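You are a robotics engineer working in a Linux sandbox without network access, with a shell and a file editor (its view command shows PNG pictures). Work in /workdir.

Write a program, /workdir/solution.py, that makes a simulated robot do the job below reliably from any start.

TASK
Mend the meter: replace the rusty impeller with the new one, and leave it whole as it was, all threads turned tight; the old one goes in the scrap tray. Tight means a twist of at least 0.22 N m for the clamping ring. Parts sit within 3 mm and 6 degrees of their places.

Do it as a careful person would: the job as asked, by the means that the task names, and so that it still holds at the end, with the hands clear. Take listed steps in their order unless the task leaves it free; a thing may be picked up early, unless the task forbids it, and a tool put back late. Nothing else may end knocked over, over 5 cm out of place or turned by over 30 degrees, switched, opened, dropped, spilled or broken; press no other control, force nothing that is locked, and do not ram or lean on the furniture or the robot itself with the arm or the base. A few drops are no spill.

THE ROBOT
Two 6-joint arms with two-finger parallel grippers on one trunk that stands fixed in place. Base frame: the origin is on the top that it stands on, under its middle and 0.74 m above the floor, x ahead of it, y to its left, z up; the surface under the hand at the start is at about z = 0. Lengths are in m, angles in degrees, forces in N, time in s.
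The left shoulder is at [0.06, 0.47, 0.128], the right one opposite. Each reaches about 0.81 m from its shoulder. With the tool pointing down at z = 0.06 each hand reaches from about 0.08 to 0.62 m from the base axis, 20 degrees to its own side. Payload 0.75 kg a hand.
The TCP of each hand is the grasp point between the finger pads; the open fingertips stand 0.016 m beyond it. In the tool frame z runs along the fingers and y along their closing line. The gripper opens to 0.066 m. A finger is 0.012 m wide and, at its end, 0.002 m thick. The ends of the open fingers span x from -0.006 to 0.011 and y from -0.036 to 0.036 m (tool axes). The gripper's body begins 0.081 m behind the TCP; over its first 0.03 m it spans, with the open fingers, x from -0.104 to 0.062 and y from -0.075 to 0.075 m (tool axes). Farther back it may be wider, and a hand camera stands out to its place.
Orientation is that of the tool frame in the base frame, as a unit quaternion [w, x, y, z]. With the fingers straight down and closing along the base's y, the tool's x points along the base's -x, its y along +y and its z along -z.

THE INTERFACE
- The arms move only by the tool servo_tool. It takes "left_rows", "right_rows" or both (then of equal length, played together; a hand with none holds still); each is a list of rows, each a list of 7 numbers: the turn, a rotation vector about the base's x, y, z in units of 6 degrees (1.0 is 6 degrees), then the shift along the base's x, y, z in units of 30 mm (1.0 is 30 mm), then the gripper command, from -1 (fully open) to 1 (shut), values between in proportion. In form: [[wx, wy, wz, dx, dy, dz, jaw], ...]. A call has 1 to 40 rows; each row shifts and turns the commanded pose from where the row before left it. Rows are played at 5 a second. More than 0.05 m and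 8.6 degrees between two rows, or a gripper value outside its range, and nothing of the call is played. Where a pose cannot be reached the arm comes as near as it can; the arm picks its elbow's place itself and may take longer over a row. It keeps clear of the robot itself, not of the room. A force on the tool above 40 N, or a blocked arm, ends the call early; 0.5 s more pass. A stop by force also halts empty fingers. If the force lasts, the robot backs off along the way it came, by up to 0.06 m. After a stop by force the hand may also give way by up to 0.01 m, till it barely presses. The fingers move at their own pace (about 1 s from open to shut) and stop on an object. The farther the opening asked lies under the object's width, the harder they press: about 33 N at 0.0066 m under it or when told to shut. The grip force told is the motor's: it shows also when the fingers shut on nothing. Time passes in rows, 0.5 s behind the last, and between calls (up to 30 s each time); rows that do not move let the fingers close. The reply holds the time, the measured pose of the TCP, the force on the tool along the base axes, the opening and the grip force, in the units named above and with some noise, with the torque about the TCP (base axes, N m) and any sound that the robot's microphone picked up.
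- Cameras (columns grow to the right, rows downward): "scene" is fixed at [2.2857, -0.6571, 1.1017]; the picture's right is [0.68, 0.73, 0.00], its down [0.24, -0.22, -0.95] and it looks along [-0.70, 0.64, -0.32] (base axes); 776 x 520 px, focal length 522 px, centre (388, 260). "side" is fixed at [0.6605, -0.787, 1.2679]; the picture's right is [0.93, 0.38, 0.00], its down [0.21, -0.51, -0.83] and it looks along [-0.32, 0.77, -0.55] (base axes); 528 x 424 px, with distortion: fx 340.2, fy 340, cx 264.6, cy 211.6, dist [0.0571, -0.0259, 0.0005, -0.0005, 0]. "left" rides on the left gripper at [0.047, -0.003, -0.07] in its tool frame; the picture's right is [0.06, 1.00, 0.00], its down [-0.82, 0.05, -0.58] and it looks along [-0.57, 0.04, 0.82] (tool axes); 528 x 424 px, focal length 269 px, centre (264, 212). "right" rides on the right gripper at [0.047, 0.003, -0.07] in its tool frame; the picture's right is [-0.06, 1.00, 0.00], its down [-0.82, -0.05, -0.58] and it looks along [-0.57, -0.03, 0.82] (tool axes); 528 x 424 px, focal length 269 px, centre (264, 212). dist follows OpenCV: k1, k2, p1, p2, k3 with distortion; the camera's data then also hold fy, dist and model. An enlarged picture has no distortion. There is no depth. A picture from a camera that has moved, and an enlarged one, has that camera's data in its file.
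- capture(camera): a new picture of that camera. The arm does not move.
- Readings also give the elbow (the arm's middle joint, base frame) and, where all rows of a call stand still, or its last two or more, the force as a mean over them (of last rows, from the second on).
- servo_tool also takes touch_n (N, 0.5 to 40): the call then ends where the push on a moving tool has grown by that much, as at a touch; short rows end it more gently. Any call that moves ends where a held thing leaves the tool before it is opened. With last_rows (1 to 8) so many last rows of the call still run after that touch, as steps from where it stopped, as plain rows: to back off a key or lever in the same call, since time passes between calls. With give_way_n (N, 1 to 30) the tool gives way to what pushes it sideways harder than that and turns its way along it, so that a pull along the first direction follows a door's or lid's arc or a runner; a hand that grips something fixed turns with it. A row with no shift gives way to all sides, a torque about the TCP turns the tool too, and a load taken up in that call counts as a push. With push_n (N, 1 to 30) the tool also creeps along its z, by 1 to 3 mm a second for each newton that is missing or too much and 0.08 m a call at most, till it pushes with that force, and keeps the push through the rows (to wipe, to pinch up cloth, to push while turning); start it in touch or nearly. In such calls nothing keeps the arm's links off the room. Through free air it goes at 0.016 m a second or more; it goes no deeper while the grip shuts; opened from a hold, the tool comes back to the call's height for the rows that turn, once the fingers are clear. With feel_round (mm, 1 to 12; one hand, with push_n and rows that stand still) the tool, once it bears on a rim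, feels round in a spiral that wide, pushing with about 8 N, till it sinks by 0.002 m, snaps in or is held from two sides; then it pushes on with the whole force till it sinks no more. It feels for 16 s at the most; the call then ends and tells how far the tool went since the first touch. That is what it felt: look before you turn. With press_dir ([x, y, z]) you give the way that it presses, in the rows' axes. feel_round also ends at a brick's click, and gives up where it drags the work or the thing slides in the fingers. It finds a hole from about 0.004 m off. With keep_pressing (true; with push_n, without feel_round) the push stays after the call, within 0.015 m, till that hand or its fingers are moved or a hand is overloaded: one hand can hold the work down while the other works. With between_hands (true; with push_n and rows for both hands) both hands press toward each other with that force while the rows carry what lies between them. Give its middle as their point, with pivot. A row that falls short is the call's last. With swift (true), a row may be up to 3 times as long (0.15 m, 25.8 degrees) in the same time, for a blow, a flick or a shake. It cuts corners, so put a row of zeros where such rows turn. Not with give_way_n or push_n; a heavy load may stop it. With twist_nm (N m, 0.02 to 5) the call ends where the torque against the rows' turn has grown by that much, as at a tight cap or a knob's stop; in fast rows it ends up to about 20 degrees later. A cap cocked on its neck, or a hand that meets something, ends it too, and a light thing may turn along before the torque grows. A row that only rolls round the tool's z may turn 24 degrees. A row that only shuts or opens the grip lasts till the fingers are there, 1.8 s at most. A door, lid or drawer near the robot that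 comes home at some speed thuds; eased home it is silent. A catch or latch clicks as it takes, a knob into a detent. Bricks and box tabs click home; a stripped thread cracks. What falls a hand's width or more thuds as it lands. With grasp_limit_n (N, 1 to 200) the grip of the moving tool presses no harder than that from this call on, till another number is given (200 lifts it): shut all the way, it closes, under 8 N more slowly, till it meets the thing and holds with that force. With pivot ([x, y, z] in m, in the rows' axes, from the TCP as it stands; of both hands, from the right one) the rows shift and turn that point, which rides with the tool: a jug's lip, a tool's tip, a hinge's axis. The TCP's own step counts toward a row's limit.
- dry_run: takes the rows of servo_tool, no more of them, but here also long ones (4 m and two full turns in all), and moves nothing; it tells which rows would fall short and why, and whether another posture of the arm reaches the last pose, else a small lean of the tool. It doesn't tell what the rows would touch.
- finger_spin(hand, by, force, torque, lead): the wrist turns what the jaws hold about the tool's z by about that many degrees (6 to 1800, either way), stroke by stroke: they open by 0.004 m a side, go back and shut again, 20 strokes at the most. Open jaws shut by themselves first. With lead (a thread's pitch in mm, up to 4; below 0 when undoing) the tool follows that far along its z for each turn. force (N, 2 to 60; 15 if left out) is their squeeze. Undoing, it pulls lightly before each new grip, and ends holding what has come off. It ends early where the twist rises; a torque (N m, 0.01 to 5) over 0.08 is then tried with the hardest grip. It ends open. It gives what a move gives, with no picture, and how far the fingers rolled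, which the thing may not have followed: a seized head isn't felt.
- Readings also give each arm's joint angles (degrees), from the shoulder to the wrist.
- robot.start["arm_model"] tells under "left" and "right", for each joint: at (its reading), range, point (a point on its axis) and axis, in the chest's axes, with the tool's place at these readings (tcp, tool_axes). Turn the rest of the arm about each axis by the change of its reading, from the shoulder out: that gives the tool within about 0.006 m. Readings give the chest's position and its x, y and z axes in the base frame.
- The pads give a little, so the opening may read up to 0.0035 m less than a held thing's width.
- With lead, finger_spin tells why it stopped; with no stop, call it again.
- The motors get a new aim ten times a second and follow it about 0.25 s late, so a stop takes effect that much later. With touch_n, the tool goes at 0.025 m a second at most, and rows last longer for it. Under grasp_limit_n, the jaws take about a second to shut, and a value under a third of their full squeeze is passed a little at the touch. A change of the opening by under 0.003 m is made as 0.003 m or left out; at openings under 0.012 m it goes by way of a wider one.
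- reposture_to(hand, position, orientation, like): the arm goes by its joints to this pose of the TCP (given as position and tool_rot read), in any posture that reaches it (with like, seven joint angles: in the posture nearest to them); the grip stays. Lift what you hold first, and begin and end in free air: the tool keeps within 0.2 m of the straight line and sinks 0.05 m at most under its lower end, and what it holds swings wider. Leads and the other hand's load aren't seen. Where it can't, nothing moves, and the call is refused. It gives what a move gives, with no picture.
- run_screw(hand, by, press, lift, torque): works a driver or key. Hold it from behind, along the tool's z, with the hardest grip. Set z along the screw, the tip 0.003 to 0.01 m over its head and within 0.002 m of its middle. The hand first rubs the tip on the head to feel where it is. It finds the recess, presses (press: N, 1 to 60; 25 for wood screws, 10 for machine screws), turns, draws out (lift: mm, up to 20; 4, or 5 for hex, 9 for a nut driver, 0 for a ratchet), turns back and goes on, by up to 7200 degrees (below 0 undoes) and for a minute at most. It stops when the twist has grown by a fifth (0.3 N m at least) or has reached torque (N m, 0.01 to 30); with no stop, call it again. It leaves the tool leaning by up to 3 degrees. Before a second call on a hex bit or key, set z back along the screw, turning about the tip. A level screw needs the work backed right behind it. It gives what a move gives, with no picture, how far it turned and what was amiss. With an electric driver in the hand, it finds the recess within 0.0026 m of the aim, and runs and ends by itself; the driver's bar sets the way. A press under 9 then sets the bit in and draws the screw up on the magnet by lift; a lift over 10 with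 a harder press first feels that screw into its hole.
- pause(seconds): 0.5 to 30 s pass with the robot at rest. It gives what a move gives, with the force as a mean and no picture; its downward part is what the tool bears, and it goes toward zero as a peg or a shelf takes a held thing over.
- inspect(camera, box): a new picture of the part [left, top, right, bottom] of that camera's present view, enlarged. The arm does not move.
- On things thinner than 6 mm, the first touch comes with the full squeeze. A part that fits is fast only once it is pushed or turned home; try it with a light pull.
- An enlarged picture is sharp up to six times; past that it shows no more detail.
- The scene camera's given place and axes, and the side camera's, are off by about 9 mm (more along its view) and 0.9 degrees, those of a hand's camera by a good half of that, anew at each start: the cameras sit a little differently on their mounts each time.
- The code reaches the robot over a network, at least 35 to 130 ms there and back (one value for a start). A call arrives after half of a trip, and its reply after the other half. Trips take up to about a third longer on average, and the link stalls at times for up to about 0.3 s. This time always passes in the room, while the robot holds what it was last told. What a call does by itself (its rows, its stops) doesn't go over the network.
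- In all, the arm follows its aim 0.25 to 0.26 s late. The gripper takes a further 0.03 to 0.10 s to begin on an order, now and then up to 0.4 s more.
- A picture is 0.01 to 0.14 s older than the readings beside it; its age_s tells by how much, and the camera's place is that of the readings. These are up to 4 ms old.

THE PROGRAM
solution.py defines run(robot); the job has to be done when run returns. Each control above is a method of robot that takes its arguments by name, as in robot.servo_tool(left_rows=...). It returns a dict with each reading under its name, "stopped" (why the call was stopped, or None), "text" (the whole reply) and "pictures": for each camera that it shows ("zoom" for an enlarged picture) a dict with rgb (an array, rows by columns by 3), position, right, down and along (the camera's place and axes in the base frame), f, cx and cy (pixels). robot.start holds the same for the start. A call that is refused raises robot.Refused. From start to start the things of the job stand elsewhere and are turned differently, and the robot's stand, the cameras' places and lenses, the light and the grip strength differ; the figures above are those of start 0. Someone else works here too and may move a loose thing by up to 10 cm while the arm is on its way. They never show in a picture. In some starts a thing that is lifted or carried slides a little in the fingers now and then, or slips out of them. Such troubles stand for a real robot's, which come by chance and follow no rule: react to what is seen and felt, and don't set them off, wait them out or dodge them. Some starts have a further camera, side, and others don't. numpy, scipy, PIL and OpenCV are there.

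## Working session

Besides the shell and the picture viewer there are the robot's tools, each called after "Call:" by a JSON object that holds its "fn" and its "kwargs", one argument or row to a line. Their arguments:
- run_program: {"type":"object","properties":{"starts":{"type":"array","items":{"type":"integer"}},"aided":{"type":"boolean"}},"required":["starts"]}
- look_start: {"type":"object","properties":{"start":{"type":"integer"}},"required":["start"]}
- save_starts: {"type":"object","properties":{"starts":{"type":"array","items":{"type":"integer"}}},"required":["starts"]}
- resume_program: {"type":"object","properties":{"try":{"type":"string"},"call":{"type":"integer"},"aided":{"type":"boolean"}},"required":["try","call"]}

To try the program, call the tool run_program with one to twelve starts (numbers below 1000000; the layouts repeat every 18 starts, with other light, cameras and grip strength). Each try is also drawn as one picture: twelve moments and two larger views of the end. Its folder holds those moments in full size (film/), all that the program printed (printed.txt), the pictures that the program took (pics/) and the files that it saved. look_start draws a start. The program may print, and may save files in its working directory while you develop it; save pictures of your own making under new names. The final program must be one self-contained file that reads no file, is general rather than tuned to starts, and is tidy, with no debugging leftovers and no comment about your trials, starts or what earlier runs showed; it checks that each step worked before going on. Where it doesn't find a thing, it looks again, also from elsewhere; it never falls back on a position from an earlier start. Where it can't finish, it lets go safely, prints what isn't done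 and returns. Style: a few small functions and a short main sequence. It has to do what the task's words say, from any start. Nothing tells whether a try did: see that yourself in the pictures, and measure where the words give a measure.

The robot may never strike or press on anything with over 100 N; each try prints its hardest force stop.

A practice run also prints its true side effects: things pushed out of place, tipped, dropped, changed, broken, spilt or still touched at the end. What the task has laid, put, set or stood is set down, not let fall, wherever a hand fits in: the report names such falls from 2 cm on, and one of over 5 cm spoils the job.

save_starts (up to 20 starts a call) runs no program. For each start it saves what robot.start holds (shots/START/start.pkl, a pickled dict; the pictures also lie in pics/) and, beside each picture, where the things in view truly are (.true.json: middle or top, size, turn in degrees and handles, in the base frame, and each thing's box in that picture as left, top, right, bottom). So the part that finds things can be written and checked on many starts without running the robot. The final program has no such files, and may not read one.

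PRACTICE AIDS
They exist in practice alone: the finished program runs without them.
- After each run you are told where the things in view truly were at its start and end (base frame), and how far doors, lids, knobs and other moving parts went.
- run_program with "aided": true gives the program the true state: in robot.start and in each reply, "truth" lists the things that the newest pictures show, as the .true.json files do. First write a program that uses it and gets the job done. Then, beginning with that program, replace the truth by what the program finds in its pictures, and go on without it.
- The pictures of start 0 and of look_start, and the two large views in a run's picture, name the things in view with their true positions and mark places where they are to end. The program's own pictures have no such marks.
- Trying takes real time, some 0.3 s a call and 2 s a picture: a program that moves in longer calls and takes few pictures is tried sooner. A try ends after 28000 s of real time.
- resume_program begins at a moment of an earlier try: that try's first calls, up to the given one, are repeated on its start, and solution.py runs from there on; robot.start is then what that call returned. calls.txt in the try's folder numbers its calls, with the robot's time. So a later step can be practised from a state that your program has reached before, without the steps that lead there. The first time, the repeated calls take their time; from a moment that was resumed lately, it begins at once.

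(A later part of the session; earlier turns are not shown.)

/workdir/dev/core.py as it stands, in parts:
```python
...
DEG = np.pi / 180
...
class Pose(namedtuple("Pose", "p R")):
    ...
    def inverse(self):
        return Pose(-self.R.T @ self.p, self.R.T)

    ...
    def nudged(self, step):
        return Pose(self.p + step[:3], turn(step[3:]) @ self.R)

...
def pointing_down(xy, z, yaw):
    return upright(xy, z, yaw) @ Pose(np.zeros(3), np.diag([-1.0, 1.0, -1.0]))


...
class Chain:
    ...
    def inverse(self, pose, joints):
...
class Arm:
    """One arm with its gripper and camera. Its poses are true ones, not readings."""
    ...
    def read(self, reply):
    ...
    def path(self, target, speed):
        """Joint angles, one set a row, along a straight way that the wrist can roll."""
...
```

```bash
cd /workdir; cat src/30_bench.py src/40_arm.py
```

```text
# ----------------------------------------------------- the bench and its grain

WOOD_TINT = np.array([0.18, -0.33])
BOLTS = np.array([[x, y, 13.7] for x in (-97.5, 97.5) for y in (-37.85, 37.85)]) * MM


def tint_of(rgb):
    """Log brightness, and the log ratios of red and of blue to green."""
    logs = np.log(blur(rgb, 0.8) + 4)
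    return logs[..., 1], logs[..., [0, 2]] - logs[..., 1:2]


def wood_tint(views):
    """The commonest tint of what lies bright and close under a camera."""
    tints = []
    for view in views:
        light, tint = (part[:130:4, ::4] for part in tint_of(view.rgb))
        tints.append(tint[light > np.median(light) - 0.1])
    tints = np.vstack(tints)
    counts, red, blue = np.histogram2d(*tints.T, bins=80, range=[[-0.8, 1.2], [-1.3, 0.7]])
    i, j = np.unravel_index(blur(counts, 1).argmax(), counts.shape)
    return tints[norm(tints - [red[i:i + 2].mean(), blue[j:j + 2].mean()]) < 0.08].mean(axis=0)


def balance(view, wood):
    """Give the view brightness and tint relative to the wood, and a mask of the wood."""
    light, tint = tint_of(view.rgb)
    alike = (norm(tint - wood) < 0.1) & (light > np.log(60))
    level = np.median(light[alike]) if alike.sum() > 2000 else np.log(165)
    view.light, view.tint = light - level, tint - wood + WOOD_TINT
    glare = (view.rgb[..., 0] > 248) & (view.tint[..., 1] < -0.13) & (view.tint[..., 1] > -0.45)
    view.wood = (((norm(tint - wood) < 0.14) | glare) & (view.light > -0.6)).astype(np.uint8)


def grain_features(view):
    """Spots in the grain, as pixels and descriptors, found in a view from straight above."""
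    height = view.pose.p[2]
    middle = view.on_plane(view.centre - [0, 20], 0.0)[0]
    points = grid(middle, 1.15 * height, height / 280)
    wood = cv2.erode(cv2.morphologyEx(view.wood & view.clear, cv2.MORPH_OPEN, disc(4)), disc(3))
    mask = view.sample(wood.astype(np.float32), points).round()
    grey = np.log(view.sample(view.rgb.mean(axis=2, dtype=np.float32), points) + 4)
    detail = (grey - blur(grey * mask, 8) / (blur(mask, 8) + 1e-3)) * mask
    image = np.clip(128 + 1300 * detail, 0, 255).astype(np.uint8)
    finder = cv2.SIFT_create(1500, 3, 0.02, 10, 1.6, True)
    spots, descriptors = finder.detectAndCompute(image, cv2.erode(mask.astype(np.uint8), disc(4)))
    if len(spots) < 12:
        return None
    places = points[0, 0] + np.c_[[spot.pt for spot in spots], np.zeros(len(spots))] * height / 280
    return view.pixels(places), descriptors


def match_grain(one, other, slack):
    """Pixels of the same spots in two views, or None."""
    (pixels, descriptors), (other_pixels, other_descriptors) = one.grain, other.grain
    pairs = cv2.BFMatcher().knnMatch(descriptors, other_descriptors, k=2)
    pairs = np.array([(a.queryIdx, a.trainIdx) for a, b in pairs if a.distance < 0.8 * b.distance], int)
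    if len(pairs) < 12:
        return None
    here, there = pixels[pairs[:, 0]], other_pixels[pairs[:, 1]]
    close = norm(one.on_plane(here, 0.0) - other.on_plane(there, 0.0)) < slack
    here, there = here[close], there[close]
    if len(here) < 12:
        return None
    agree = cv2.findHomography(here, there, cv2.RANSAC, 1.2)[1]
    if agree is None or agree.sum() < 12:
        return None
    chosen = np.flatnonzero(agree)
    chosen = chosen[::1 + len(chosen) // 100]
    return here[chosen], there[chosen]


def find_bolts(view, meter, slack):
    """The bolts of the meter's base plate that show clearly, and their pixels."""
    found = []
    for bolt in BOLTS:
        place = meter.place(bolt)
        points = grid(place, slack + 8 * MM, 0.25 * MM, place[2])
        seen = view.sample(view.clear.astype(np.float32), points) > 0.99
        grey = view.sample(view.rgb.mean(axis=2, dtype=np.float32), points)
        relief = cv2.morphologyEx(grey, cv2.MORPH_TOPHAT, np.ones((45, 45)))
        inner = np.where(norm(points - place) < slack, blur(relief, 8), 0)
        row, column = np.unravel_index(inner.argmax(), inner.shape)
        away = norm(points - points[row, column])
        head, around = away < 2.5 * MM, (away > 5.5 * MM) & (away < 7.5 * MM)
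        bright, dark = np.median(grey[head]), np.median(grey[around])
        if not seen[away < 7.5 * MM].all() or bright < 1.5 * dark + 10:
            continue
        blob = grey > (bright + dark) / 2
        if blob[around].mean() < 0.03 and 30 < blob[away < 5.5 * MM].sum() / 16 < 75:
            found.append((bolt, view.pixels(points[blob & (away < 5.5 * MM)].mean(axis=0))))
    return found


def adjust(free, factors, rounds=8):
    """Move the poses of the free things till the factors, (things, misfit), agree."""
    slots = {id(thing): slice(6 * i, 6 * i + 6) for i, thing in enumerate(free)}
    for step in range(rounds):
        normal, slope = np.zeros((6 * len(free),) * 2), np.zeros(6 * len(free))
        for things, misfit, robust in factors:
            poses = [thing.pose for thing in things]
            error = misfit(*poses)
            weights = 1 / (1 + (error / max(0.5, 8 / 2 ** step)) ** 2) / 0.3 ** 2 if robust else 1
            moving = [(i, slots[id(thing)]) for i, thing in enumerate(things) if id(thing) in slots]
            rates = [np.array([misfit(*poses[:i], poses[i].nudged(nudge), *poses[i + 1:]) - error
                               for nudge in 1e-6 * np.eye(6)]) / 1e-6 for i, _ in moving]
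            for (_, rows), rate in zip(moving, rates):
                slope[rows] += (rate * weights) @ error
                for (_, columns), other in zip(moving, rates):
                    normal[rows, columns] += (rate * weights) @ other.T
        change = np.linalg.solve(normal, -slope)
        for thing in free:
            thing.pose = thing.pose.nudged(change[slots[id(thing)]])
    return np.linalg.inv(normal)


def near(thing, sigmas):
    """A factor that holds a thing near its present pose."""
    start = thing.pose
    return [thing], lambda pose: start.step_to(pose) / sigmas, False


def grain_factor(one, other, here, there):
    return [one, other], lambda a, b: (other.pixels(one.on_plane(here, 0.0, a), b) - there).ravel(), True


def bolt_factor(view, meter, bolt, pixel):
    return [view, meter], lambda camera, pose: view.pixels(pose.place(bolt), camera) - pixel, True


class Bench:
    """The located views of the bench, and the pose of the meter on it."""

    def __init__(self):
        self.views = []
        self.pose = None

    def links(self, view, slack, count=5):
        """Grain factors between a view and the earlier views most like it."""
        def unlike(other):
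            apart = view.on_plane(view.centre - [0, 110], 0.0) - other.on_plane(other.centre - [0, 110], 0.0)
            return norm(apart[0]) + 0.7 * abs(view.pose.p[2] - other.pose.p[2])

        factors = []
        view.grain = grain_features(view)
        for other in sorted(self.views, key=unlike)[:3 * count] if view.grain else []:
            match = match_grain(view, other, slack)
            if match:
                factors.append(grain_factor(view, other, *match))
            if len(factors) == count:
                break
        return factors

    def bolt_factors(self, view, slack):
        return [bolt_factor(view, self, *found) for found in find_bolts(view, self.pose, slack)]


# ------------------------------------------------------------------- the arms

JOINTS = [0, 1, 3, 4, 5, 6]
FRICTION_LAG = np.array([0.08, 0.42, 0.45, 0.05, 0.15, 0.3]) * DEG
SAG = np.array([0.0, -0.65, -0.9, 0.0, 0.2, 0.0]) * DEG
STIFFNESS = np.array([190.0, 150.0, 127.0, 20.0, 20.0, 15.0])
ERROR_SPREAD = np.r_[np.full(6, 3 * DEG), np.repeat([1.5 * MM, 0.4 * DEG, 4 * MM, 0.6 * DEG], 3)]
ERROR_NOISE = np.repeat([0.5 * MM, 0.12 * DEG], 3)


class Chain:
    """The kinematics of one arm."""

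    def __init__(self, model, chest):
        self.at = np.radians(model["at"])[JOINTS]
        self.points = np.array(model["point"])[JOINTS] + chest
        self.axes = np.array(model["axis"])[JOINTS]
        self.axes /= norm(self.axes)[:, None]
        tool_axes = Rotation.from_matrix(np.transpose(model["tool_axes"])).as_matrix()
        self.tool = Pose(model["tcp"] + chest, tool_axes)
        self.shoulder = self.points[1]

    def forward(self, joints):
        """The tool's pose and its Jacobian."""
        link, axes, points = upright([0, 0]), [], []
        for axis, point, spin in zip(self.axes, self.points, turn(self.axes * (joints - self.at)[:, None])):
            axes.append(link.R @ axis)
            points.append(link.place(point))
            link = link @ Pose(point - spin @ point, spin)
        tool = link @ self.tool
        return tool, np.vstack([np.cross(axes, tool.p - np.array(points)).T, np.transpose(axes)])

    def inverse(self, pose, joints):
        for _ in range(30):
            tool, jacobian = self.forward(joints)
            change = np.linalg.solve(jacobian, tool.step_to(pose))
            joints = joints + change / max(1, abs(change).max() / 0.5)
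            if abs(change).max() < 1e-4:
                return joints
        raise Trouble("a place lies out of the arm's reach")

    def bearing(self, xy):
        return np.arctan2(xy[1] - self.shoulder[1], xy[0] - self.shoulder[0])


class Arm:
    """One arm with its gripper and camera. Its poses are true ones, not readings."""

    def __init__(self, robot, name):
        self.robot, self.name = robot, name
        self.chain = Chain(robot.start["arm_model"][name], np.array(robot.start["chest position"]))
        self.samples = []
        self.model = np.zeros(len(ERROR_SPREAD))
        self.lag = np.zeros(6)
        self.jaw = -1.0
        self.read(robot.start)
        self.mount = self.told_mount = self.told.inverse() @ View(robot.start["pictures"][name]).told
        self.wood = WOOD_TINT

    def read(self, reply):
        w, x, y, z = reply[self.name + "_tool_rot"]
        self.told = Pose(np.array(reply[self.name + "_position"]), Rotation.from_quat([x, y, z, w]).as_matrix())
        self.joints = self.chain.inverse(self.told, np.radians(reply[self.name + "_joint angles"])[JOINTS])
        self.opening = reply[self.name + "_grip_width"]
        self.force = np.array(reply[self.name + "_force"])
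        self.moment = np.array(reply[self.name + "_moment"])
        self.reply = reply

    def error_terms(self, joints):
        """How offsets of the joints, of the tool and of the arm's foot displace the tool."""
        tool, jacobian = self.chain.forward(joints)
        foot = np.eye(6)
        foot[:3, 3:] = np.cross(np.eye(3), tool.p - self.chain.shoulder).T
        return np.hstack([jacobian, np.kron(np.eye(2), tool.R), foot]) * ERROR_SPREAD

    def learn(self, views):
        """Refit the model of the readings' error to views that have been located."""
        for view in views:
            told = view.told @ self.told_mount.inverse()
            error = told.step_to(view.pose @ self.mount.inverse())
            self.samples.append((view.joints, self.error_terms(view.joints), error))
        terms = np.vstack([terms / ERROR_NOISE[:, None] for _, terms, _ in self.samples])
        errors = np.concatenate([error / ERROR_NOISE for _, _, error in self.samples])
        self.model = np.linalg.solve(terms.T @ terms + np.eye(len(self.model)), terms.T @ errors)

    def error(self, joints):
        error = self.error_terms(joints) @ self.model
        for last_joints, terms, last_error in self.samples[-1:]:
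            closeness = np.exp(-norm((joints - last_joints) / [0.4, 0.4, 0.6, 0.4, 0.8, 2.0]) ** 2)
            error = error + closeness * (last_error - terms @ self.model)
        return error

    @property
    def pose(self):
        return self.told.nudged(self.error(self.joints))

    def joints_for(self, pose, joints):
        for _ in range(2):
            joints = self.chain.inverse(pose.nudged(-self.error(joints)), joints)
        return joints

    def path(self, target, speed):
        """Joint angles, one set a row, along a straight way that the wrist can roll."""
        start = self.pose
        rolls = [wrap(pose.yaw - self.chain.bearing(pose.p)) + self.chain.bearing(pose.p) for pose in (start, target)]
        roll = (rolls[1] - rolls[0]) * UP
        lean = turn_vector(turn(-roll) @ target.R @ start.R.T)
        count = int(np.ceil(max(norm(target.p - start.p) / (0.2 * speed), (norm(roll) + norm(lean)) / (7 * DEG), 1)))
        path = [self.joints]
        for share in np.arange(1, count + 1) / count:
            pose = Pose(start.p + share * (target.p - start.p), turn(share * roll) @ turn(share * lean) @ start.R)
            path.append(self.joints_for(pose, path[-1]))
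        return path

    def play(self, aims, **options):
        """Send joint aims as rows; the first is the aim that the arm already has."""
        poses = [self.chain.forward(aim + SAG)[0] for aim in aims]
        steps = [a.step_to(b) for a, b in zip(poses, poses[1:])]
        rows = [[*(step[3:] / (6 * DEG)).tolist(), *(step[:3] / 0.03).tolist(), self.jaw] for step in steps]
        for first in range(0, len(rows), 40):
            self.read(self.robot.servo_tool(**{self.name + "_rows": rows[first:first + 40]}, **options))
            if self.reply["stopped"]:
                break

    def glide(self, target, speed=0.15, **options):
        """One straight move, with each joint's aim leading it by its friction."""
        path = self.path(target, speed)
        lag, aims = self.lag, [self.joints + self.lag]
        for before, after in zip(path, path[1:]):
            lag = np.clip(lag + 8 * (after - before), -FRICTION_LAG, FRICTION_LAG)
            aims.append(after + lag)
        self.play(aims, **options)
        self.lag = np.clip(aims[-1] - self.joints, -FRICTION_LAG, FRICTION_LAG)
        moved = (abs(self.joints - path[0]) > 0.15 * DEG) & (abs(lag) == FRICTION_LAG)
        self.lag[moved] = lag[moved]

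    def settle(self, target, within=0.6 * MM, tries=5):
        """Go to a pose and correct till the readings agree with it."""
        for _ in range(tries):
            miss = self.pose.step_to(target)
            if norm(miss[:2]) < within and abs(miss[2]) < 2 * within and norm(miss[3:]) < 1000 * within * DEG:
                break
            self.glide(target, 0.1)

    def set_opening(self, opening, **options):
        self.jaw = float(1 - 2 * opening / FULL_OPENING)
        self.play([self.joints] * 3, **options)

    def picture(self):
        """A picture from the hand, posed by the error model."""
        view = View(self.robot.capture(camera=self.name)["pictures"][self.name])
        view.joints = self.joints
        view.pose = (view.told @ self.told_mount.inverse()).nudged(self.error(self.joints)) @ self.mount
        balance(view, self.wood)
        view.clear = 1 - finger_shadow(view, self.mount, self.opening)
        return view
```

```bash
cd /workdir; cat dev/lib0.py dev/exp.py dev/build.py dev/mont.py solution.py; cat runs/006_start0/log.txt | tail -60
```

```text
import numpy as np, pickle, time
from scipy.spatial.transform import Rotation as Rot
np.set_printoptions(precision=4, suppress=True, linewidth=200)
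DOWN=np.array([[-1,0,0],[0,1,0],[0,0,-1.]])
def rv(v): return Rot.from_rotvec(v).as_matrix()
def lg(R): return Rot.from_matrix(R).as_rotvec()
def Rz(d): return rv([0,0,np.radians(d)])
def down(yaw,pitch=0,roll=0): return Rz(yaw)@rv([0,np.radians(pitch),0])@rv([np.radians(roll),0,0])@DOWN
def pose(r,h):
    q=r[h+'_tool_rot']
    return np.array(r[h+'_position']), Rot.from_quat([q[1],q[2],q[3],q[0]]).as_matrix()
class Log:
    def __init__(s,robot):
        s.robot=robot; s.start=robot.start; s.Refused=robot.Refused; s.log=[]; s.last=dict(robot.start); s.f=open('log.txt','w'); s.extra={}
        s.log.append(dict(name='start',kw={},r=s.strip(robot.start),extra={}))
    def strip(s,r): return {k:v for k,v in r.items()}
    def say(s,*a): print(*a,file=s.f,flush=True)
    def __getattr__(s,n):
        def call(**kw):
            r=getattr(s.robot,n)(**kw)
            if 'time_s' in r: s.last=r
            s.log.append(dict(name=n,kw=kw,r=s.strip(r),extra=dict(s.extra),last={k:v for k,v in s.last.items() if k!='pictures'}))
            return r
        return call
    def save(s): pickle.dump(s.log,open('log.pkl','wb'))
class Arm:
    def __init__(s,robot,h):
        s.robot=robot; s.h=h; s.p,s.R=pose(robot.start,h); s.jaw=-1
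        if robot.start[h+'_grasp_force']>5: s.jaw=1
    def read(s): return pose(s.robot.last,s.h)
    def rows(s,p,R,jaw,v=0.03,w=6):
        d=p-s.p; a=np.degrees(lg(R@s.R.T))
        n=max(1,int(np.ceil(max(np.linalg.norm(d)/v,np.linalg.norm(a)/w))))
        s.p=np.array(p,float); s.R=R; s.jaw=jaw
        return [[*(a/6/n),*(d/0.03/n),jaw] for _ in range(n)]
    def play(s,rows,**kw):
        s.robot.extra[s.h]=(s.p.copy(),s.R.copy())
        rows=[[float(x) for x in r] for r in rows]
        for i in range(0,len(rows),40):
            r=s.robot.servo_tool(**{s.h+'_rows':rows[i:i+40]},**kw)
            if r['stopped']: s.robot.say('STOP',r['stopped']); break
        return r
    def move(s,p,R=None,jaw=None,v=0.03,w=6,**kw):
        return s.play(s.rows(np.array(p,float),s.R if R is None else R,s.jaw if jaw is None else jaw,v,w),**kw)
    def show(s,tag=''):
        r=s.robot.last; h=s.h; p,R=s.read()
        s.robot.say(tag,'t',r['time_s'],'p',p,'err',np.round((p-s.p)*1000,1),np.round(np.degrees(lg(R@s.R.T)),1),'F',r[h+'_force'],'M',r[h+'_moment'],'w',r[h+'_grip_width'],r[h+'_grasp_force'],r['stopped'])
    def snap(s): return s.robot.capture(camera=s.h)
import sys; sys.path.insert(0,'/workdir/dev')
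from core import *
from lib0 import Log
np.set_printoptions(precision=4, suppress=True, linewidth=200)
U=np.repeat([1000,57.3],3)
def show(a,tag='',t=None):
    r=a.reply; a.robot.say(tag,'t',r['time_s'],'p',a.pose.p,'yaw',round(a.pose.yaw/DEG,1),'miss',np.round(a.pose.step_to(t)*U,1) if t is not None else '','F',a.force,'M',a.moment,'w',a.opening,r[a.name+'_grasp_force'],r['stopped'] or '',r.get('sound',''))
def look(a,B,tag=''):
    v=a.picture(); p0=v.pose; F=B.links(v,.03)+B.bolt_factors(v,.006)
    cov=adjust([v],F+[near(v,np.repeat([.004,1.5*DEG],3))]); a.learn([v])
    if v.grain: B.views.append(v)
    a.robot.log[-1]['pose']=tuple(v.pose); a.robot.log[-1]['mount']=tuple(a.mount); a.robot.log[-1]['wood']=a.wood; a.robot.log[-1]['meter']=tuple(B.pose)
    a.robot.say('  look',tag,len(a.robot.log)-1,len(F),np.round(p0.step_to(v.pose)*U,2),'sd',np.round(np.sqrt(np.diag(cov))*U,2))
    return v
def truth(robot,tag=''):
    r=[e for e in robot.log if e['r'].get('truth')][-1]['r']
    for t in r['truth']:
        if 'centre' in t and t['name'] not in('scrap tray','water meter leaflet'): robot.say('    ',tag,t['name'],t['centre'],t['size'],t['yaw'],t['tilt'],t['foot_top_z'])
def setup(robot,h='right',M=(.245,0)):
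    a=Arm(robot,h); o=Arm(robot,'left' if h=='right' else 'right'); s=1 if h=='left' else -1
    o.glide(pointing_down((.3,-.45*s),.32,0))
    V=[]
    for xy,z,yaw in(((.25,.2*s),.3,0),((.25,.2*s),.3,-90*s),((M[0]-.04,M[1]),.2,0),(M,.15,0)):
        a.glide(pointing_down(xy,z,yaw*DEG)); V.append(a.picture())
    a.wood=wood_tint(V); m=calibrate_mount(V,a.mount); B=Bench(); B.pose=upright(M,0,np.pi/2); F=[near(B,np.full(6,1e-5))]
    for v in V:
        balance(v,a.wood); v.pose=v.pose@a.mount.inverse()@m; v.clear=1-finger_shadow(v,m,.066)
        F+=B.links(v,.06)+[near(v,np.repeat([.006,.1],3))]; B.views.append(v)
    a.mount=m; adjust(V,F); FB=[f for v in V for f in B.bolt_factors(v,.012)]; adjust(V,F+FB); a.learn(V)
    robot.say('bolts',len(FB),'mount',np.round(a.told_mount.step_to(m)*U,1),'err',np.round(a.error(a.joints)*U,1))
    return a,B
def main(go):
    def run(robot):
        robot=Log(robot)
        try: go(robot)
        finally: robot.save()
    return run
import glob,sys
src=''.join(open(f).read() for f in sorted(glob.glob('/workdir/src/*.py')))
open('/workdir/dev/core.py','w').write(src.rstrip()+'\n')
if 'sol' in sys.argv: open('/workdir/solution.py','w').write(src.rstrip()+'\n')
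import sys,glob,cv2,numpy as np,os
def montage(ims,out,cols=4,scale=1.0,labels=None):
    r=[]
    H=max(i.shape[0] for i in ims);W=max(i.shape[1] for i in ims)
    for k,im in enumerate(ims):
        c=np.zeros((H,W,3),np.uint8); c[:im.shape[0],:im.shape[1]]=im
        c=cv2.resize(c,None,fx=scale,fy=scale,interpolation=cv2.INTER_AREA if scale<=1 else cv2.INTER_CUBIC)
        if labels: cv2.putText(c,str(labels[k]),(5,c.shape[0]-8),0,0.5,(0,255,255),1)
        r.append(c)
    while len(r)%cols: r.append(r[0]*0)
    cv2.imwrite(out,np.vstack([np.hstack(r[i:i+cols]) for i in range(0,len(r),cols)]))
if __name__=='__main__':
    out,cols,scale=sys.argv[1],int(sys.argv[2]),float(sys.argv[3]); fs=sys.argv[4:]
    montage([cv2.imread(f) for f in fs],out,cols,scale,[os.path.basename(f)[:-4] for f in fs])
import sys; sys.path.insert(0,'/workdir/dev')
from exp import *
@main
def run(robot):
    a,B=setup(robot); M=(.245,0)
    def to(xy,z,yaw=0,speed=.1,n=1):
        t=pointing_down(xy,z,yaw*DEG)
        for i in range(n):
            a.glide(t,speed); show(a,'to',t)
    to(M,.135,n=3); look(a,B)
    to(M,.115); to(M,.105); to(M,.1,n=2); look(a,B)
    a.set_opening(0); show(a,'shut'); look(a,B)
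    for z in (.103,.106,.11,.115,.12,.13,.14,.16): to(M,z)
    look(a,B); truth(robot)
    to(M,.18); look(a,B); truth(robot)
    S=(.34,-.16)
    to(S,.18); look(a,B); to(S,.07,n=2); look(a,B); truth(robot)
    for z in (.06,.055,.052,.049,.046): to(S,z)
    a.set_opening(.066); to(S,.1); look(a,B); to(S,.16); truth(robot)
    to((.2,0),.16); look(a,B); to(M,.135); look(a,B); truth(robot); to((.245,-.13),.13,90); to((.245,-.13),.09,90); look(a,B)
    robot.inspect(camera='right',box=[150,150,380,400])
to t 13.7 p [0.2455 0.0003 0.1363] yaw 0.0 miss [-0.5 -0.3 -1.3 -0.3 -0.  -0. ] F [1.9 1.7 3.1] M [-0.08  0.14  0.1 ] w 0.066 0.0  
to t 14.5 p [ 0.2454 -0.0016  0.1334] yaw -0.2 miss [-0.4  1.6  1.6  0.4 -0.2  0.2] F [-0.3 -3.   1.5] M [0.12 0.04 0.09] w 0.066 0.0  
to t 15.3 p [0.2465 0.0005 0.1371] yaw 0.2 miss [-1.5 -0.5 -2.1 -0.1  0.1 -0.2] F [-3.  -8.1 -2.7] M [-0.08  0.06 -0.11] w 0.066 0.1  
  look  13 6 [-0.07 -0.08 -0.12 -0.11  0.04 -0.  ] sd [0.08 0.13 0.07 0.02 0.02 0.01]
to t 16.6 p [0.2454 0.0003 0.1137] yaw -0.3 miss [-0.4 -0.3  1.3 -0.   0.1  0.3] F [1.6 3.5 4. ] M [-0.14  0.02  0.12] w 0.066 0.1  
to t 17.4 p [ 0.2445 -0.0005  0.1054] yaw -0.0 miss [ 0.5  0.5 -0.4 -0.   0.1  0. ] F [0.8 3.3 3.5] M [-0.15  0.01 -0.12] w 0.066 0.0  
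to t 18.1 p [0.2447 0.0003 0.0994] yaw 0.2 miss [ 0.3 -0.3  0.6 -0.   0.1 -0.2] F [1.5 2.1 3.3] M [-0.11  0.01 -0.09] w 0.066 0.1  
to t 18.9 p [ 0.2444 -0.0009  0.0993] yaw -0.0 miss [ 0.6  0.9  0.7  0.2 -0.2  0. ] F [ -4.3 -12.4  -2.6] M [ 0.11 -0.12  0.13] w 0.066 0.1  
  look  18 5 [-0.22  0.66  0.15  0.1  -0.01  0.07] sd [0.09 0.14 0.09 0.02 0.02 0.02]
shut t 20.9 p [0.2443 0.     0.0994] yaw 0.1 miss  F [-2.4 -7.  -0.8] M [0.12 0.05 0.  ] w 0.0548 32.9  
  look  20 6 [ 0.07 -0.02 -0.1   0.   -0.02 -0.01] sd [0.08 0.14 0.08 0.02 0.02 0.02]
to t 22.0 p [ 0.2443 -0.      0.0993] yaw 0.0 miss [ 0.7  0.   3.7  0.2 -0.  -0. ] F [-2.4 -7.2 -9.9] M [ 0.39 -0.23  0.03] w 0.0548 33.2  
to t 22.7 p [ 0.2437 -0.0006  0.1047] yaw -0.1 miss [ 1.3  0.6  1.3  0.4 -0.3  0.1] F [-0.4 -0.4 -4.2] M [-0.1   0.05 -0.02] w 0.0548 32.7  
to t 23.5 p [0.2444 0.0003 0.1086] yaw -0.0 miss [ 0.6 -0.3  1.4  0.3 -0.2  0. ] F [ 0.5 -1.1 -4.8] M [ 0.13  0.01 -0.02] w 0.0548 32.9  
to t 24.3 p [0.2444 0.0012 0.1155] yaw 0.5 miss [ 0.6 -1.2 -0.5 -0.1 -0.1 -0.5] F [ 0.6  1.8 -3.7] M [ 0.04 -0.03 -0.09] w 0.0548 33.1  
to t 25.1 p [0.2449 0.0005 0.1198] yaw -0.4 miss [ 0.1 -0.5  0.2 -0.3 -0.   0.4] F [-0.2 -0.8 -4.9] M [0.11 0.03 0.1 ] w 0.0548 33.5  
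to t 25.8 p [ 0.2456 -0.0009  0.1297] yaw -0.2 miss [-0.6  0.9  0.3  0.2  0.2  0.2] F [ 0.4 -0.7 -4.9] M [ 0.13  0.02 -0.1 ] w 0.0548 33.6  
to t 26.6 p [0.245  0.0006 0.1415] yaw 0.2 miss [ 0.  -0.6 -1.5 -0.1 -0.  -0.2] F [-1.1 -1.8 -4.7] M [ 0.07 -0.09 -0.14] w 0.0548 33.2  
to t 27.4 p [0.245  0.0009 0.1614] yaw 0.1 miss [-0.  -0.9 -1.4 -0.2  0.1 -0.1] F [-1.4 -4.2 -4.8] M [0.08 0.01 0.11] w 0.0548 33.1  
  look  29 7 [-0.15 -0.47 -0.81  0.01 -0.   -0.05] sd [0.07 0.14 0.05 0.02 0.01 0.01]
      new impeller [0.141, -0.167, 0.025] [0.035, 0.036, 0.05] 99.0 0 [0.0, 0.05]
      meter register [0.245, 0.0, 0.087] [0.048, 0.048, 0.026] 90.0 0 [0.074, 0.1]
      clamping ring [0.245, 0.0, 0.066] [0.058, 0.058, 0.016] 90.0 0 [0.058, 0.074]
      meter hood [0.246, 0.0, 0.14] [0.065, 0.065, 0.054] 90.0 0 [0.112, 0.167]
to t 28.5 p [ 0.2447 -0.0009  0.1802] yaw -0.2 miss [ 0.3  0.9 -0.2 -0.   0.2  0.2] F [ -6.  -12.4  -4.5] M [ 0.06 -0.07  0.12] w 0.0548 32.7  
  look  31 9 [ 0.09 -0.4   0.31  0.04 -0.01 -0.  ] sd [0.07 0.13 0.05 0.02 0.01 0.01]
      new impeller [0.141, -0.167, 0.025] [0.035, 0.036, 0.05] 99.0 0 [0.0, 0.05]
      meter register [0.245, 0.0, 0.087] [0.048, 0.048, 0.026] 90.0 0 [0.074, 0.1]
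      clamping ring [0.245, 0.0, 0.066] [0.058, 0.058, 0.016] 90.0 0 [0.058, 0.074]
      meter hood [0.246, -0.001, 0.159] [0.065, 0.065, 0.054] 90.0 0 [0.132, 0.186]
to t 31.4 p [ 0.34   -0.1593  0.1829] yaw 0.1 miss [ 0.  -0.7 -2.9 -0.2 -0.  -0.1] F [7.8 9.3 1.9] M [-0.05  0.14 -0.14] w 0.0548 32.2  
  look  33 5 [-0.42  0.54 -0.01 -0.04  0.07 -0.02] sd [0.26 0.16 0.07 0.03 0.06 0.01]
to t 33.5 p [ 0.3405 -0.1599  0.0729] yaw 0.0 miss [-0.5 -0.1 -2.9 -0.5  0.1 -0. ] F [1.2 1.1 3.6] M [-0.04  0.13  0.1 ] w 0.0548 32.4  
to t 34.4 p [ 0.3402 -0.1623  0.0672] yaw -0.4 miss [-0.2  2.3  2.8  0.6 -0.3  0.4] F [-3.4 -5.1 -0.4] M [0.   0.03 0.06] w 0.0548 33.1  
  look  36 5 [ 0.09  0.58  0.53 -0.1   0.04  0.09] sd [0.09 0.21 0.08 0.06 0.03 0.02]
      new impeller [0.141, -0.167, 0.025] [0.035, 0.036, 0.05] 99.0 0 [0.0, 0.05]
      meter register [0.245, 0.0, 0.087] [0.048, 0.048, 0.026] 90.0 0 [0.074, 0.1]
      meter hood [0.341, -0.163, 0.045] [0.065, 0.065, 0.054] 90.0 1 [0.018, 0.072]
to t 35.5 p [ 0.3411 -0.159   0.062 ] yaw 0.2 miss [-1.1 -1.  -2.  -0.2  0.1 -0.2] F [1.4 1.  3.1] M [-0.11  0.03 -0.1 ] w 0.0548 32.7  
to t 36.3 p [ 0.3405 -0.1598  0.0554] yaw 0.2 miss [-0.5 -0.2 -0.4 -0.2  0.1 -0.2] F [1.7 2.2 2.9] M [-0.08  0.07 -0.01] w 0.0548 33.1  
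to t 37.0 p [ 0.3404 -0.1599  0.0516] yaw -0.2 miss [-0.4 -0.1  0.4 -0.3  0.1  0.2] F [2.2 0.6 3.9] M [-0.11  0.08  0.11] w 0.0548 32.9  
to t 37.8 p [ 0.3404 -0.1607  0.0501] yaw -0.2 miss [-0.4  0.7 -1.1  0.2  0.2  0.2] F [-1.8 -3.7  3.6] M [0.2  0.08 0.04] w 0.0548 32.6  
to t 38.5 p [ 0.3406 -0.1607  0.0499] yaw -0.2 miss [-0.6  0.7 -3.9  0.2  0.3  0.2] F [ 2.9  1.6 13.1] M [-0.33  0.28 -0.11] w 0.0548 33.1  
to t 41.7 p [ 0.3375 -0.1614  0.0907] yaw 0.1 miss [ 2.5  1.4  9.3  0.3 -0.6 -0.1] F [-1.1 -0.6 -5.8] M [ 0.01 -0.1  -0.06] w 0.0658 0.0  
  look  44 5 [-0.03 -0.23 -0.35  0.1  -0.05 -0.01] sd [0.06 0.11 0.05 0.03 0.02 0.01]
to t 43.4 p [ 0.3402 -0.1581  0.1598] yaw 0.1 miss [-0.2 -1.9  0.2  0.1 -0.2 -0.1] F [-0.8 -0.6 -5.1] M [ 0.13 -0.05 -0.02] w 0.0658 0.1  
      new impeller [0.141, -0.167, 0.025] [0.035, 0.036, 0.05] 99.0 0 [0.0, 0.05]
      meter register [0.245, 0.0, 0.087] [0.048, 0.048, 0.026] 90.0 0 [0.074, 0.1]
      meter hood [0.341, -0.161, 0.027] [0.065, 0.065, 0.054] 90.0 0 [0.0, 0.054]
to t 46.2 p [ 0.1987 -0.0008  0.1622] yaw 0.3 miss [ 1.3  0.8 -2.2 -0.4  0.2 -0.3] F [ -3.9 -15.1  -4.8] M [0.13 0.02 0.13] w 0.0658 0.0  
  look  47 7 [ 0.2  -0.11  0.12  0.08 -0.02  0.03] sd [0.05 0.11 0.05 0.02 0.01 0.01]
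to t 47.7 p [0.2456 0.0022 0.1354] yaw 0.1 miss [-0.6 -2.2 -0.4  0.1  0.2 -0.1] F [ -6.1 -15.   -4.3] M [ 0.11 -0.13 -0.1 ] w 0.0658 0.0  
  look  49 7 [ 0.1   0.01  0.19 -0.06  0.02 -0.03] sd [0.06 0.1  0.05 0.02 0.01 0.01]
      new impeller [0.141, -0.167, 0.025] [0.035, 0.036, 0.05] 99.0 0 [0.0, 0.05]
      meter register [0.245, 0.0, 0.087] [0.048, 0.048, 0.026] 90.0 0 [0.074, 0.1]
      clamping ring [0.245, 0.0, 0.066] [0.058, 0.058, 0.016] 90.0 0 [0.058, 0.074]
      meter hood [0.341, -0.161, 0.027] [0.065, 0.065, 0.054] 90.0 0 [0.0, 0.054]
to t 51.3 p [ 0.2446 -0.1289  0.1305] yaw 90.0 miss [ 0.4 -1.1 -0.5  0.1 -0.1  0. ] F [ 4.2  9.3 -0.4] M [ 0.08 -0.13 -0.09] w 0.0658 0.1  
to t 52.4 p [ 0.2448 -0.1313  0.0929] yaw 89.9 miss [ 0.2  1.3 -2.9 -0.5  0.1  0.1] F [-0.3  2.1  4.1] M [-0.18 -0.01 -0.05] w 0.0658 0.1  
  look  52 7 [-0.42  0.66  0.91  0.05 -0.09  0.02] sd [0.11 0.09 0.1  0.03 0.03 0.01]
```

```bash
cd /workdir; ls runs/006_start0 runs/006_start0/pics; cat runs/006_start0/calls.txt | cut -c1-160 | tail -20; cat dev/sfm.py | head -80
```

```text
runs/006_start0:
calls.txt
film
film.png
log.pkl
log.txt
pics
printed.txt
solution.py

runs/006_start0/pics:
000_left.json
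000_left.png
000_right.json
000_right.png
000_scene.json
000_scene.png
000_side.json
000_side.png
003_right.json
003_right.png
006_right.json
006_right.png
008_right.json
008_right.png
010_right.json
010_right.png
015_right.json
015_right.png
021_right.json
021_right.png
023_right.json
023_right.png
033_right.json
033_right.png
035_right.json
035_right.png
038_right.json
038_right.png
041_right.json
041_right.png
050_right.json
050_right.png
054_right.json
054_right.png
056_right.json
056_right.png
060_right.json
060_right.png
061_zoom.json
061_zoom.png
34 33.5 s servo_tool
35 34.4 s servo_tool
36 34.5 s capture
37 35.5 s servo_tool
38 36.3 s servo_tool
39 37.0 s servo_tool
40 37.8 s servo_tool
41 38.5 s servo_tool
42 40.5 s servo_tool
43 41.7 s servo_tool
44 41.8 s capture
45 43.4 s servo_tool
46 46.2 s servo_tool
47 46.2 s capture
48 47.7 s servo_tool
49 47.7 s capture
50 51.3 s servo_tool
51 52.4 s servo_tool
52 52.5 s capture
53 52.8 s inspect
import sys; sys.path.insert(0,'/workdir/dev')
from lib0 import *
import cv2
from scipy.optimize import least_squares
from scipy.sparse import lil_matrix
def cam(pic): 
    R=np.array([pic['right'],pic['down'],pic['along']]).T
    return np.array(pic['position']), Rot.from_matrix(R).as_matrix()
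def proj(P,c,R,pic):
    X=(P-c)@R
    return X[...,:2]/X[...,2:]*pic['f']+[pic['cx'],pic['cy']]
def pics(run,h=None):
    log=pickle.load(open(f'/workdir/runs/{run}/log.pkl','rb'))
    out=[]
    for i,e in enumerate(log):
        if e['name']=='capture' and (h is None or e['kw']['camera']==h):
            p=dict(e['r']['pictures'][e['kw']['camera']]); p['last']=e['last']; p['extra']=e['extra']; p['i']=i; p['h']=e['kw']['camera']; p['truth']=e['r'].get('truth')
            out.append(p)
    return out,log
def back(uv,c,R,pic,z):
    d=np.c_[(uv-[pic['cx'],pic['cy']])/pic['f'],np.ones(len(uv))]@R.T
    return c+d*((z-c[2])/d[:,2])[:,None]
def rect(pic,c,R,z,x0,y0,n,res,img=None):
    g=np.mgrid[0:n,0:n].astype(np.float32)
    P=np.stack([x0+g[1]*res,y0+g[0]*res,0*g[0]+z],-1)
    uv=proj(P,c,R,pic).astype(np.float32); uv[((P-c)@R)[...,2]<0.01]=-100
    return cv2.remap(pic['rgb'] if img is None else img,uv[...,0],uv[...,1],cv2.INTER_CUBIC),uv
def woodmask(rgb):
    hsv=cv2.cvtColor(cv2.GaussianBlur(rgb,(0,0),1.5),cv2.COLOR_RGB2HSV)
    m=((hsv[...,0]>10)&(hsv[...,0]<25)&(hsv[...,1]>60)&(hsv[...,1]<150)&(hsv[...,2]>110)).astype(np.uint8)
    return cv2.erode(cv2.morphologyEx(m,cv2.MORPH_OPEN,np.ones((15,15))),np.ones((9,9)))
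def fk(q,am):
    R=np.eye(3);t=np.zeros(3);ax=[];pts=[]
    at=np.delete(am['at'],2)
    for j,jj in enumerate((0,1,3,4,5,6)):
        a=np.array(am['axis'][jj]);p=np.array(am['point'][jj])+[0,0,0.128]; a=a/np.linalg.norm(a)
        ax.append(R@a);pts.append(R@p+t)
        Q=rv(a*(q[j]-np.radians(at[j])))
        t=R@(p-Q@p)+t;R=R@Q
    p=R@(np.array(am['tcp'])+[0,0,0.128])+t; ax=np.array(ax)
    return p,R@Rot.from_matrix(np.array(am['tool_axes']).T).as_matrix(),np.vstack([np.cross(ax,p-np.array(pts)).T,ax.T])
def ik(p,R,q,am):
    q=q.copy()
    for _ in range(12):
        p0,R0,J=fk(q,am); q+=np.linalg.solve(J,np.r_[p-p0,lg(R@R0.T)])
    return q
def joints(r,h): return np.radians(np.delete(r[h+'_joint angles'],2))
```

View /workdir/start0/pics/000_side.png

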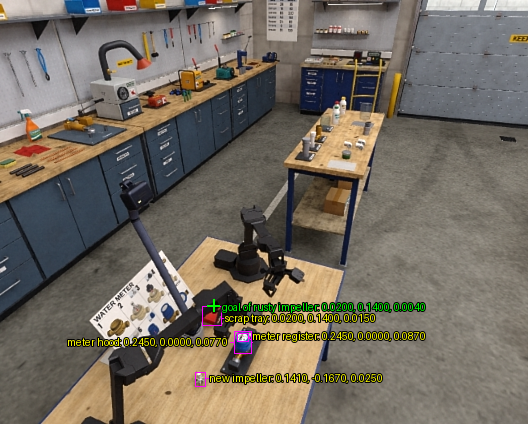

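```bash
cd /workdir; P=runs/006_start0/pics; python3 dev/mont.py my/m1.png 3 1 $P/015_right.png $P/023_right.png $P/054_right.png $P/056_right.png $P/060_right.png $P/050_right.png
```

```text
(no output)
```

View /workdir/my/m1.png

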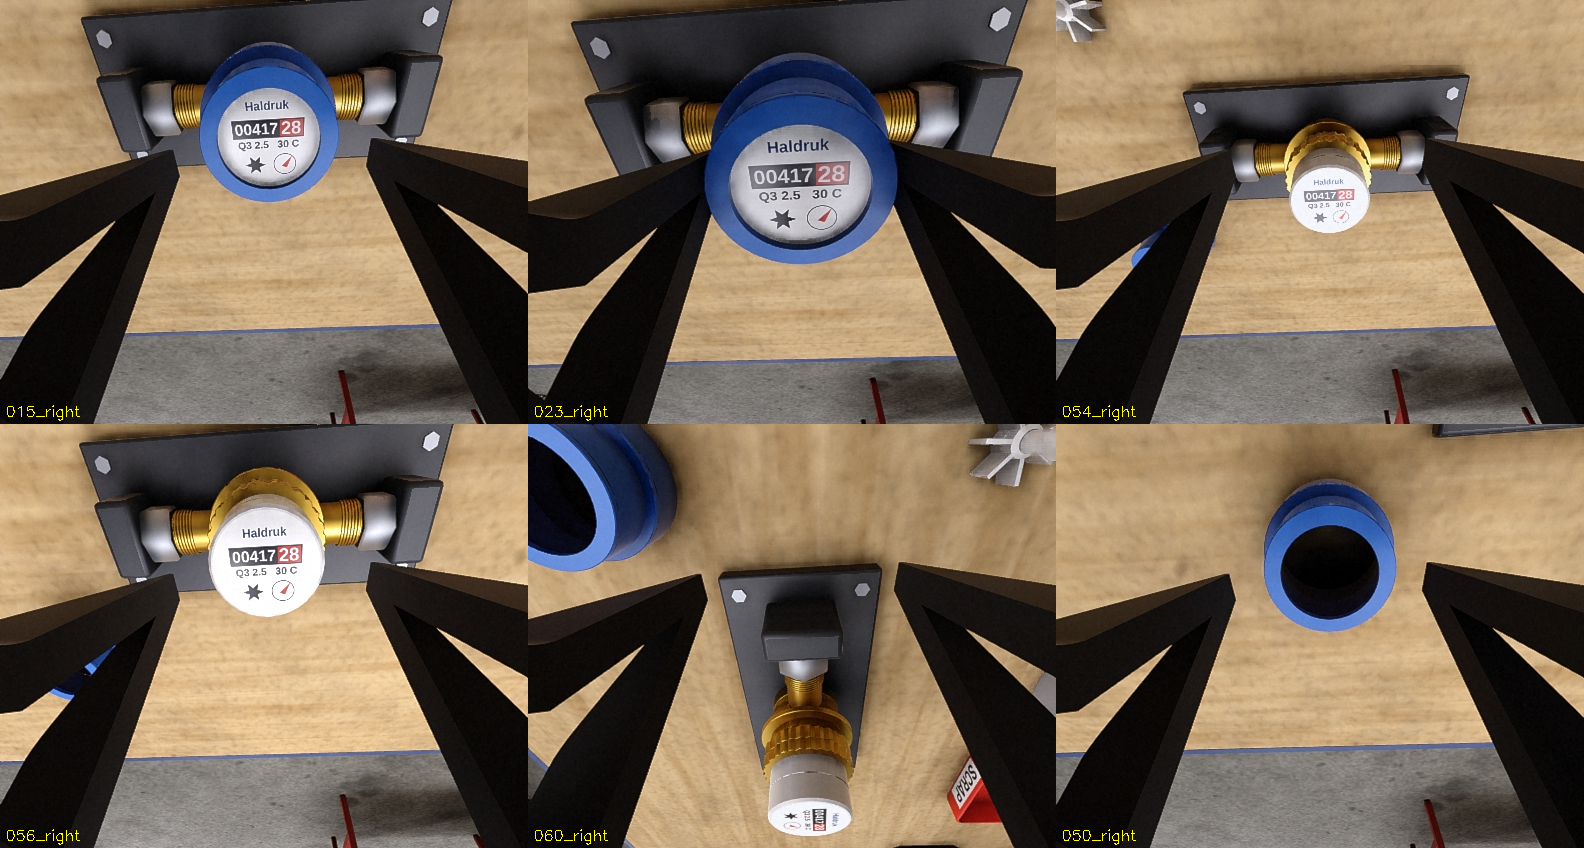

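View /workdir/runs/006_start0/pics/061_zoom.png

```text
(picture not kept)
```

```bash
cd /workdir; cat > dev/an1.py <<'E'
import sys; sys.path.insert(0,'/workdir/dev')
from core import *
import pickle
np.set_printoptions(precision=2, suppress=True, linewidth=220)
run=sys.argv[1]; h=sys.argv[2] if len(sys.argv)>2 else 'right'
log=pickle.load(open(f'runs/{run}/log.pkl','rb'))
class R: start=log[0]['r']
a=Arm(R,h)
print(a.told.p, a.told.yaw)
cmd=pointing_down(a.told.p[:2],a.told.p[2]+.01,0)
q0=a.joints; c0=a.chain.inverse(cmd,q0)
for i,e in enumerate(log):
    if e['name']=='servo_tool' and h+'_rows' in e['kw']:
        for r in e['kw'][h+'_rows']:
            cmd=cmd.nudged(np.r_[np.array(r[3:6])*.03,np.array(r[:3])*6*DEG])
        a.read(e['r']); c=a.chain.inverse(cmd,a.joints)
        print(f'{i:3d} {len(e["kw"][h+"_rows"]):2d}','dc',' '.join(f'{x:6.2f}' for x in (c-c0)/DEG),' dq',' '.join(f'{x:6.2f}' for x in (a.joints-q0)/DEG),' s',' '.join(f'{x:6.2f}' for x in (c-a.joints)/DEG),a.force)
        q0=a.joints;c0=c
E
python3 dev/an1.py 006_start0
```

```text
[ 0.26 -0.12  0.29] 0.008108316920265004
  2  3 dc  -5.09 -16.08  18.37  -0.14  -3.66  -4.87  dq  -5.17 -15.54  17.83  -0.12  -3.27  -4.86  s   0.12  -0.86  -1.01  -0.10   0.25   0.46 [5.8 8.9 6.5]
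  4 13 dc   0.17   0.15  -0.82   0.27   0.08 -89.82  dq   0.12  -0.22   0.17   0.09  -0.21 -89.10  s   0.17  -0.49  -2.00   0.08   0.55  -0.26 [-1.9 -3.1 -6. ]
  6 13 dc  18.04  33.03 -26.41  -0.25  -6.00 107.92  dq  17.98  32.67 -26.35  -0.15  -5.99 106.73  s   0.23  -0.13  -2.06  -0.01   0.54   0.93 [ -4.7 -14.8  -6.3]
  8  3 dc  -4.48   2.33   6.40   0.14  -8.45  -4.33  dq  -4.13   2.45   5.36   0.23  -8.46  -3.56  s  -0.11  -0.25  -1.02  -0.10   0.54   0.16 [0.7 2.2 4.5]
 10  1 dc   0.23   1.08   1.04  -1.57  -0.53   3.47  dq  -0.02   0.99   0.93  -1.35  -0.59   2.79  s   0.13  -0.17  -0.92  -0.33   0.60   0.84 [1.9 1.7 3.1]
 11  1 dc   0.08   0.10   0.07  -0.11   0.36   0.09  dq  -0.02   0.18   0.24  -0.12   0.27   0.22  s   0.23  -0.25  -1.09  -0.32   0.70   0.70 [-0.3 -3.   1.5]
 12  1 dc   0.10  -0.72  -1.10   0.08  -0.50  -0.73  dq  -0.02  -0.00  -0.71  -0.02   0.09  -0.49  s   0.35  -0.97  -1.48  -0.21   0.10   0.47 [-3.  -8.1 -2.7]
 14  2 dc   0.11   1.06   4.57   0.05  -3.94   0.97  dq   0.10   0.44   3.72   0.00  -4.15   0.66  s   0.37  -0.34  -0.64  -0.16   0.32   0.78 [1.6 3.5 4. ]
 15  1 dc   0.02   0.21   1.33   0.04  -1.49  -0.90  dq   0.07   0.03   1.57  -0.01  -1.60  -0.24  s   0.31  -0.16  -0.88  -0.12   0.42   0.12 [0.8 3.3 3.5]
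 16  1 dc  -0.16   0.37   0.40   0.04  -0.72  -0.06  dq   0.01   0.39   0.48  -0.00  -0.88  -0.20  s   0.14  -0.18  -0.96  -0.07   0.58   0.26 [1.5 2.1 3.3]
 17  1 dc  -0.06  -0.15  -0.83   0.05   0.47   0.73  dq  -0.07  -0.04   0.09   0.14   0.24   0.13  s   0.15  -0.29  -1.87  -0.16   0.80   0.86 [ -4.3 -12.4  -2.6]
 19  2 dc   0.00   0.00  -0.00  -0.00   0.00   0.00  dq   0.05   0.08  -0.14  -0.15   0.13   0.07  s   0.10  -0.37  -1.73  -0.02   0.67   0.79 [-2.4 -7.  -0.8]
 21  1 dc  -0.09  -0.95  -0.31   0.13   0.34  -0.43  dq   0.01  -0.01   0.01   0.00  -0.01   0.01  s  -0.00  -1.32  -2.06   0.11   1.02   0.34 [-2.4 -7.2 -9.9]
 22  1 dc  -0.09  -0.32  -0.75   0.04   0.86  -0.21  dq  -0.02  -0.13  -0.81   0.14   1.24   0.05  s  -0.08  -1.51  -2.00   0.01   0.64   0.08 [-0.4 -0.4 -4.2]
 23  1 dc  -0.08  -0.32  -0.48  -0.10   0.30  -0.12  dq  -0.01   0.01  -0.77  -0.07   0.61  -0.02  s  -0.15  -1.83  -1.71  -0.02   0.32  -0.03 [ 0.5 -1.1 -4.8]
 24  1 dc  -0.07  -0.47  -0.43  -0.03   0.55  -0.10  dq  -0.03  -0.38  -0.69   0.15   0.63  -0.63  s  -0.19  -1.92  -1.46  -0.20   0.24   0.51 [ 0.6  1.8 -3.7]
 25  1 dc  -0.03  -0.23  -0.47  -0.21   0.79   1.13  dq  -0.06  -0.33  -0.26  -0.06   0.45   0.85  s  -0.16  -1.82  -1.67  -0.35   0.58   0.79 [-0.2 -0.8 -4.9]
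 26  1 dc   0.16  -0.09  -1.80  -0.11   2.11  -0.95  dq   0.02  -0.17  -1.62  -0.37   2.14  -0.11  s  -0.02  -1.74  -1.85  -0.09   0.55  -0.05 [ 0.4 -0.7 -4.9]
 27  1 dc   0.01  -0.06  -1.85   0.35   1.79  -0.21  dq   0.00  -0.11  -2.06   0.33   1.92  -0.41  s  -0.01  -1.70  -1.64  -0.07   0.41   0.15 [-1.1 -1.8 -4.7]
 28  1 dc   0.01   0.01  -3.57  -0.20   3.67   0.78  dq   0.04  -0.07  -3.69  -0.07   3.61   0.07  s  -0.04  -1.61  -1.52  -0.20   0.48   0.86 [-1.4 -4.2 -4.8]
 30  1 dc  -0.15   1.36  -4.60  -0.02   4.35   0.05  dq   0.05   0.13  -3.97  -0.19   4.02   0.28  s  -0.23  -0.38  -2.16  -0.02   0.81   0.63 [ -6.  -12.4  -4.5]
 32 10 dc -20.68 -20.36  31.23   0.44 -11.04 -21.40  dq -20.59 -19.50  29.78   0.30 -10.36 -20.81  s  -0.32  -1.25  -0.71   0.12   0.13   0.04 [7.8 9.3 1.9]
 34  6 dc  -0.06   6.15  14.64  -0.29 -19.91   0.68  dq  -0.24   5.03  14.48   0.12 -19.94  -0.23  s  -0.14  -0.13  -0.55  -0.29   0.15   0.95 [1.2 1.1 3.6]
 35  1 dc   0.33   0.44  -0.49  -0.31   0.39   0.33  dq   0.03   0.78   0.02  -0.52   0.30   0.71  s   0.16  -0.47  -1.05  -0.08   0.24   0.57 [-3.4 -5.1 -0.4]
 37  1 dc   0.08   0.37   1.56   0.35  -2.46  -0.96  dq   0.02   0.36   0.65   0.34  -1.93  -0.67  s   0.22  -0.46  -0.14  -0.07  -0.29   0.28 [1.4 1.  3.1]
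 38  1 dc   0.06   0.45   0.79  -0.20  -1.05   0.92  dq  -0.01   0.39   0.80  -0.01  -1.19   0.02  s   0.29  -0.40  -0.15  -0.26  -0.16   1.18 [1.7 2.2 2.9]
 39  1 dc   0.07   0.33   0.23  -0.09  -0.36   0.30  dq  -0.03   0.25   0.43   0.08  -0.76   0.30  s   0.39  -0.32  -0.35  -0.43   0.24   1.19 [2.2 0.6 3.9]
 40  1 dc   0.10   0.35   0.03  -0.16  -0.10   0.00  dq   0.10   0.21   0.01  -0.43   0.07   0.30  s   0.39  -0.18  -0.33  -0.16   0.08   0.89 [-1.8 -3.7  3.6]
 41  1 dc  -0.00   0.41   0.25   0.36  -0.66  -0.89  dq   0.02  -0.00   0.05  -0.10  -0.12   0.07  s   0.37   0.23  -0.13   0.30  -0.47  -0.08 [ 2.9  1.6 13.1]
 42  2 dc   0.00  -0.00   0.00   0.00  -0.00   0.00  dq   0.05   0.02  -0.02  -0.08   0.10   0.08  s   0.32   0.22  -0.11   0.38  -0.56  -0.16 [-1.6 -2.1 -0.6]
 43  3 dc  -0.20  -4.78  -5.41   0.44   8.73  -0.43  dq  -0.03  -3.26  -3.58   0.66   7.44  -0.58  s   0.16  -1.30  -1.94   0.15   0.73  -0.00 [-1.1 -0.6 -5.8]
 45  4 dc   0.11  -3.13  -9.26  -0.34  11.88   0.72  dq   0.12  -2.87  -9.61  -0.13  12.18   0.13  s   0.15  -1.55  -1.59  -0.06   0.43   0.58 [-0.8 -0.6 -5.1]
 46 11 dc  25.59  16.00 -23.13  -0.32   7.91  25.47  dq  25.53  14.31 -22.27  -0.11   7.44  25.25  s   0.20   0.15  -2.45  -0.26   0.90   0.80 [ -3.9 -15.1  -4.8]
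 48  3 dc  -5.18   4.31  -1.97   0.10  -2.20  -5.28  dq  -4.92   4.89  -2.99  -0.15  -1.44  -4.65  s  -0.06  -0.43  -1.42  -0.01   0.14   0.16 [ -6.1 -15.   -4.3]
 50 13 dc  -7.14 -24.90  38.64   0.27 -13.96 -97.08  dq  -6.91 -23.93  37.57   0.06 -13.93 -96.80  s  -0.29  -1.40  -0.34   0.20   0.11  -0.12 [ 4.2  9.3 -0.4]
 51  3 dc  -0.12   3.23   4.96  -0.11  -7.47  -0.08  dq  -0.28   1.73   5.29   0.13  -7.56  -0.24  s  -0.13   0.10  -0.66  -0.04   0.21   0.04 [-0.3  2.1  4.1]
```

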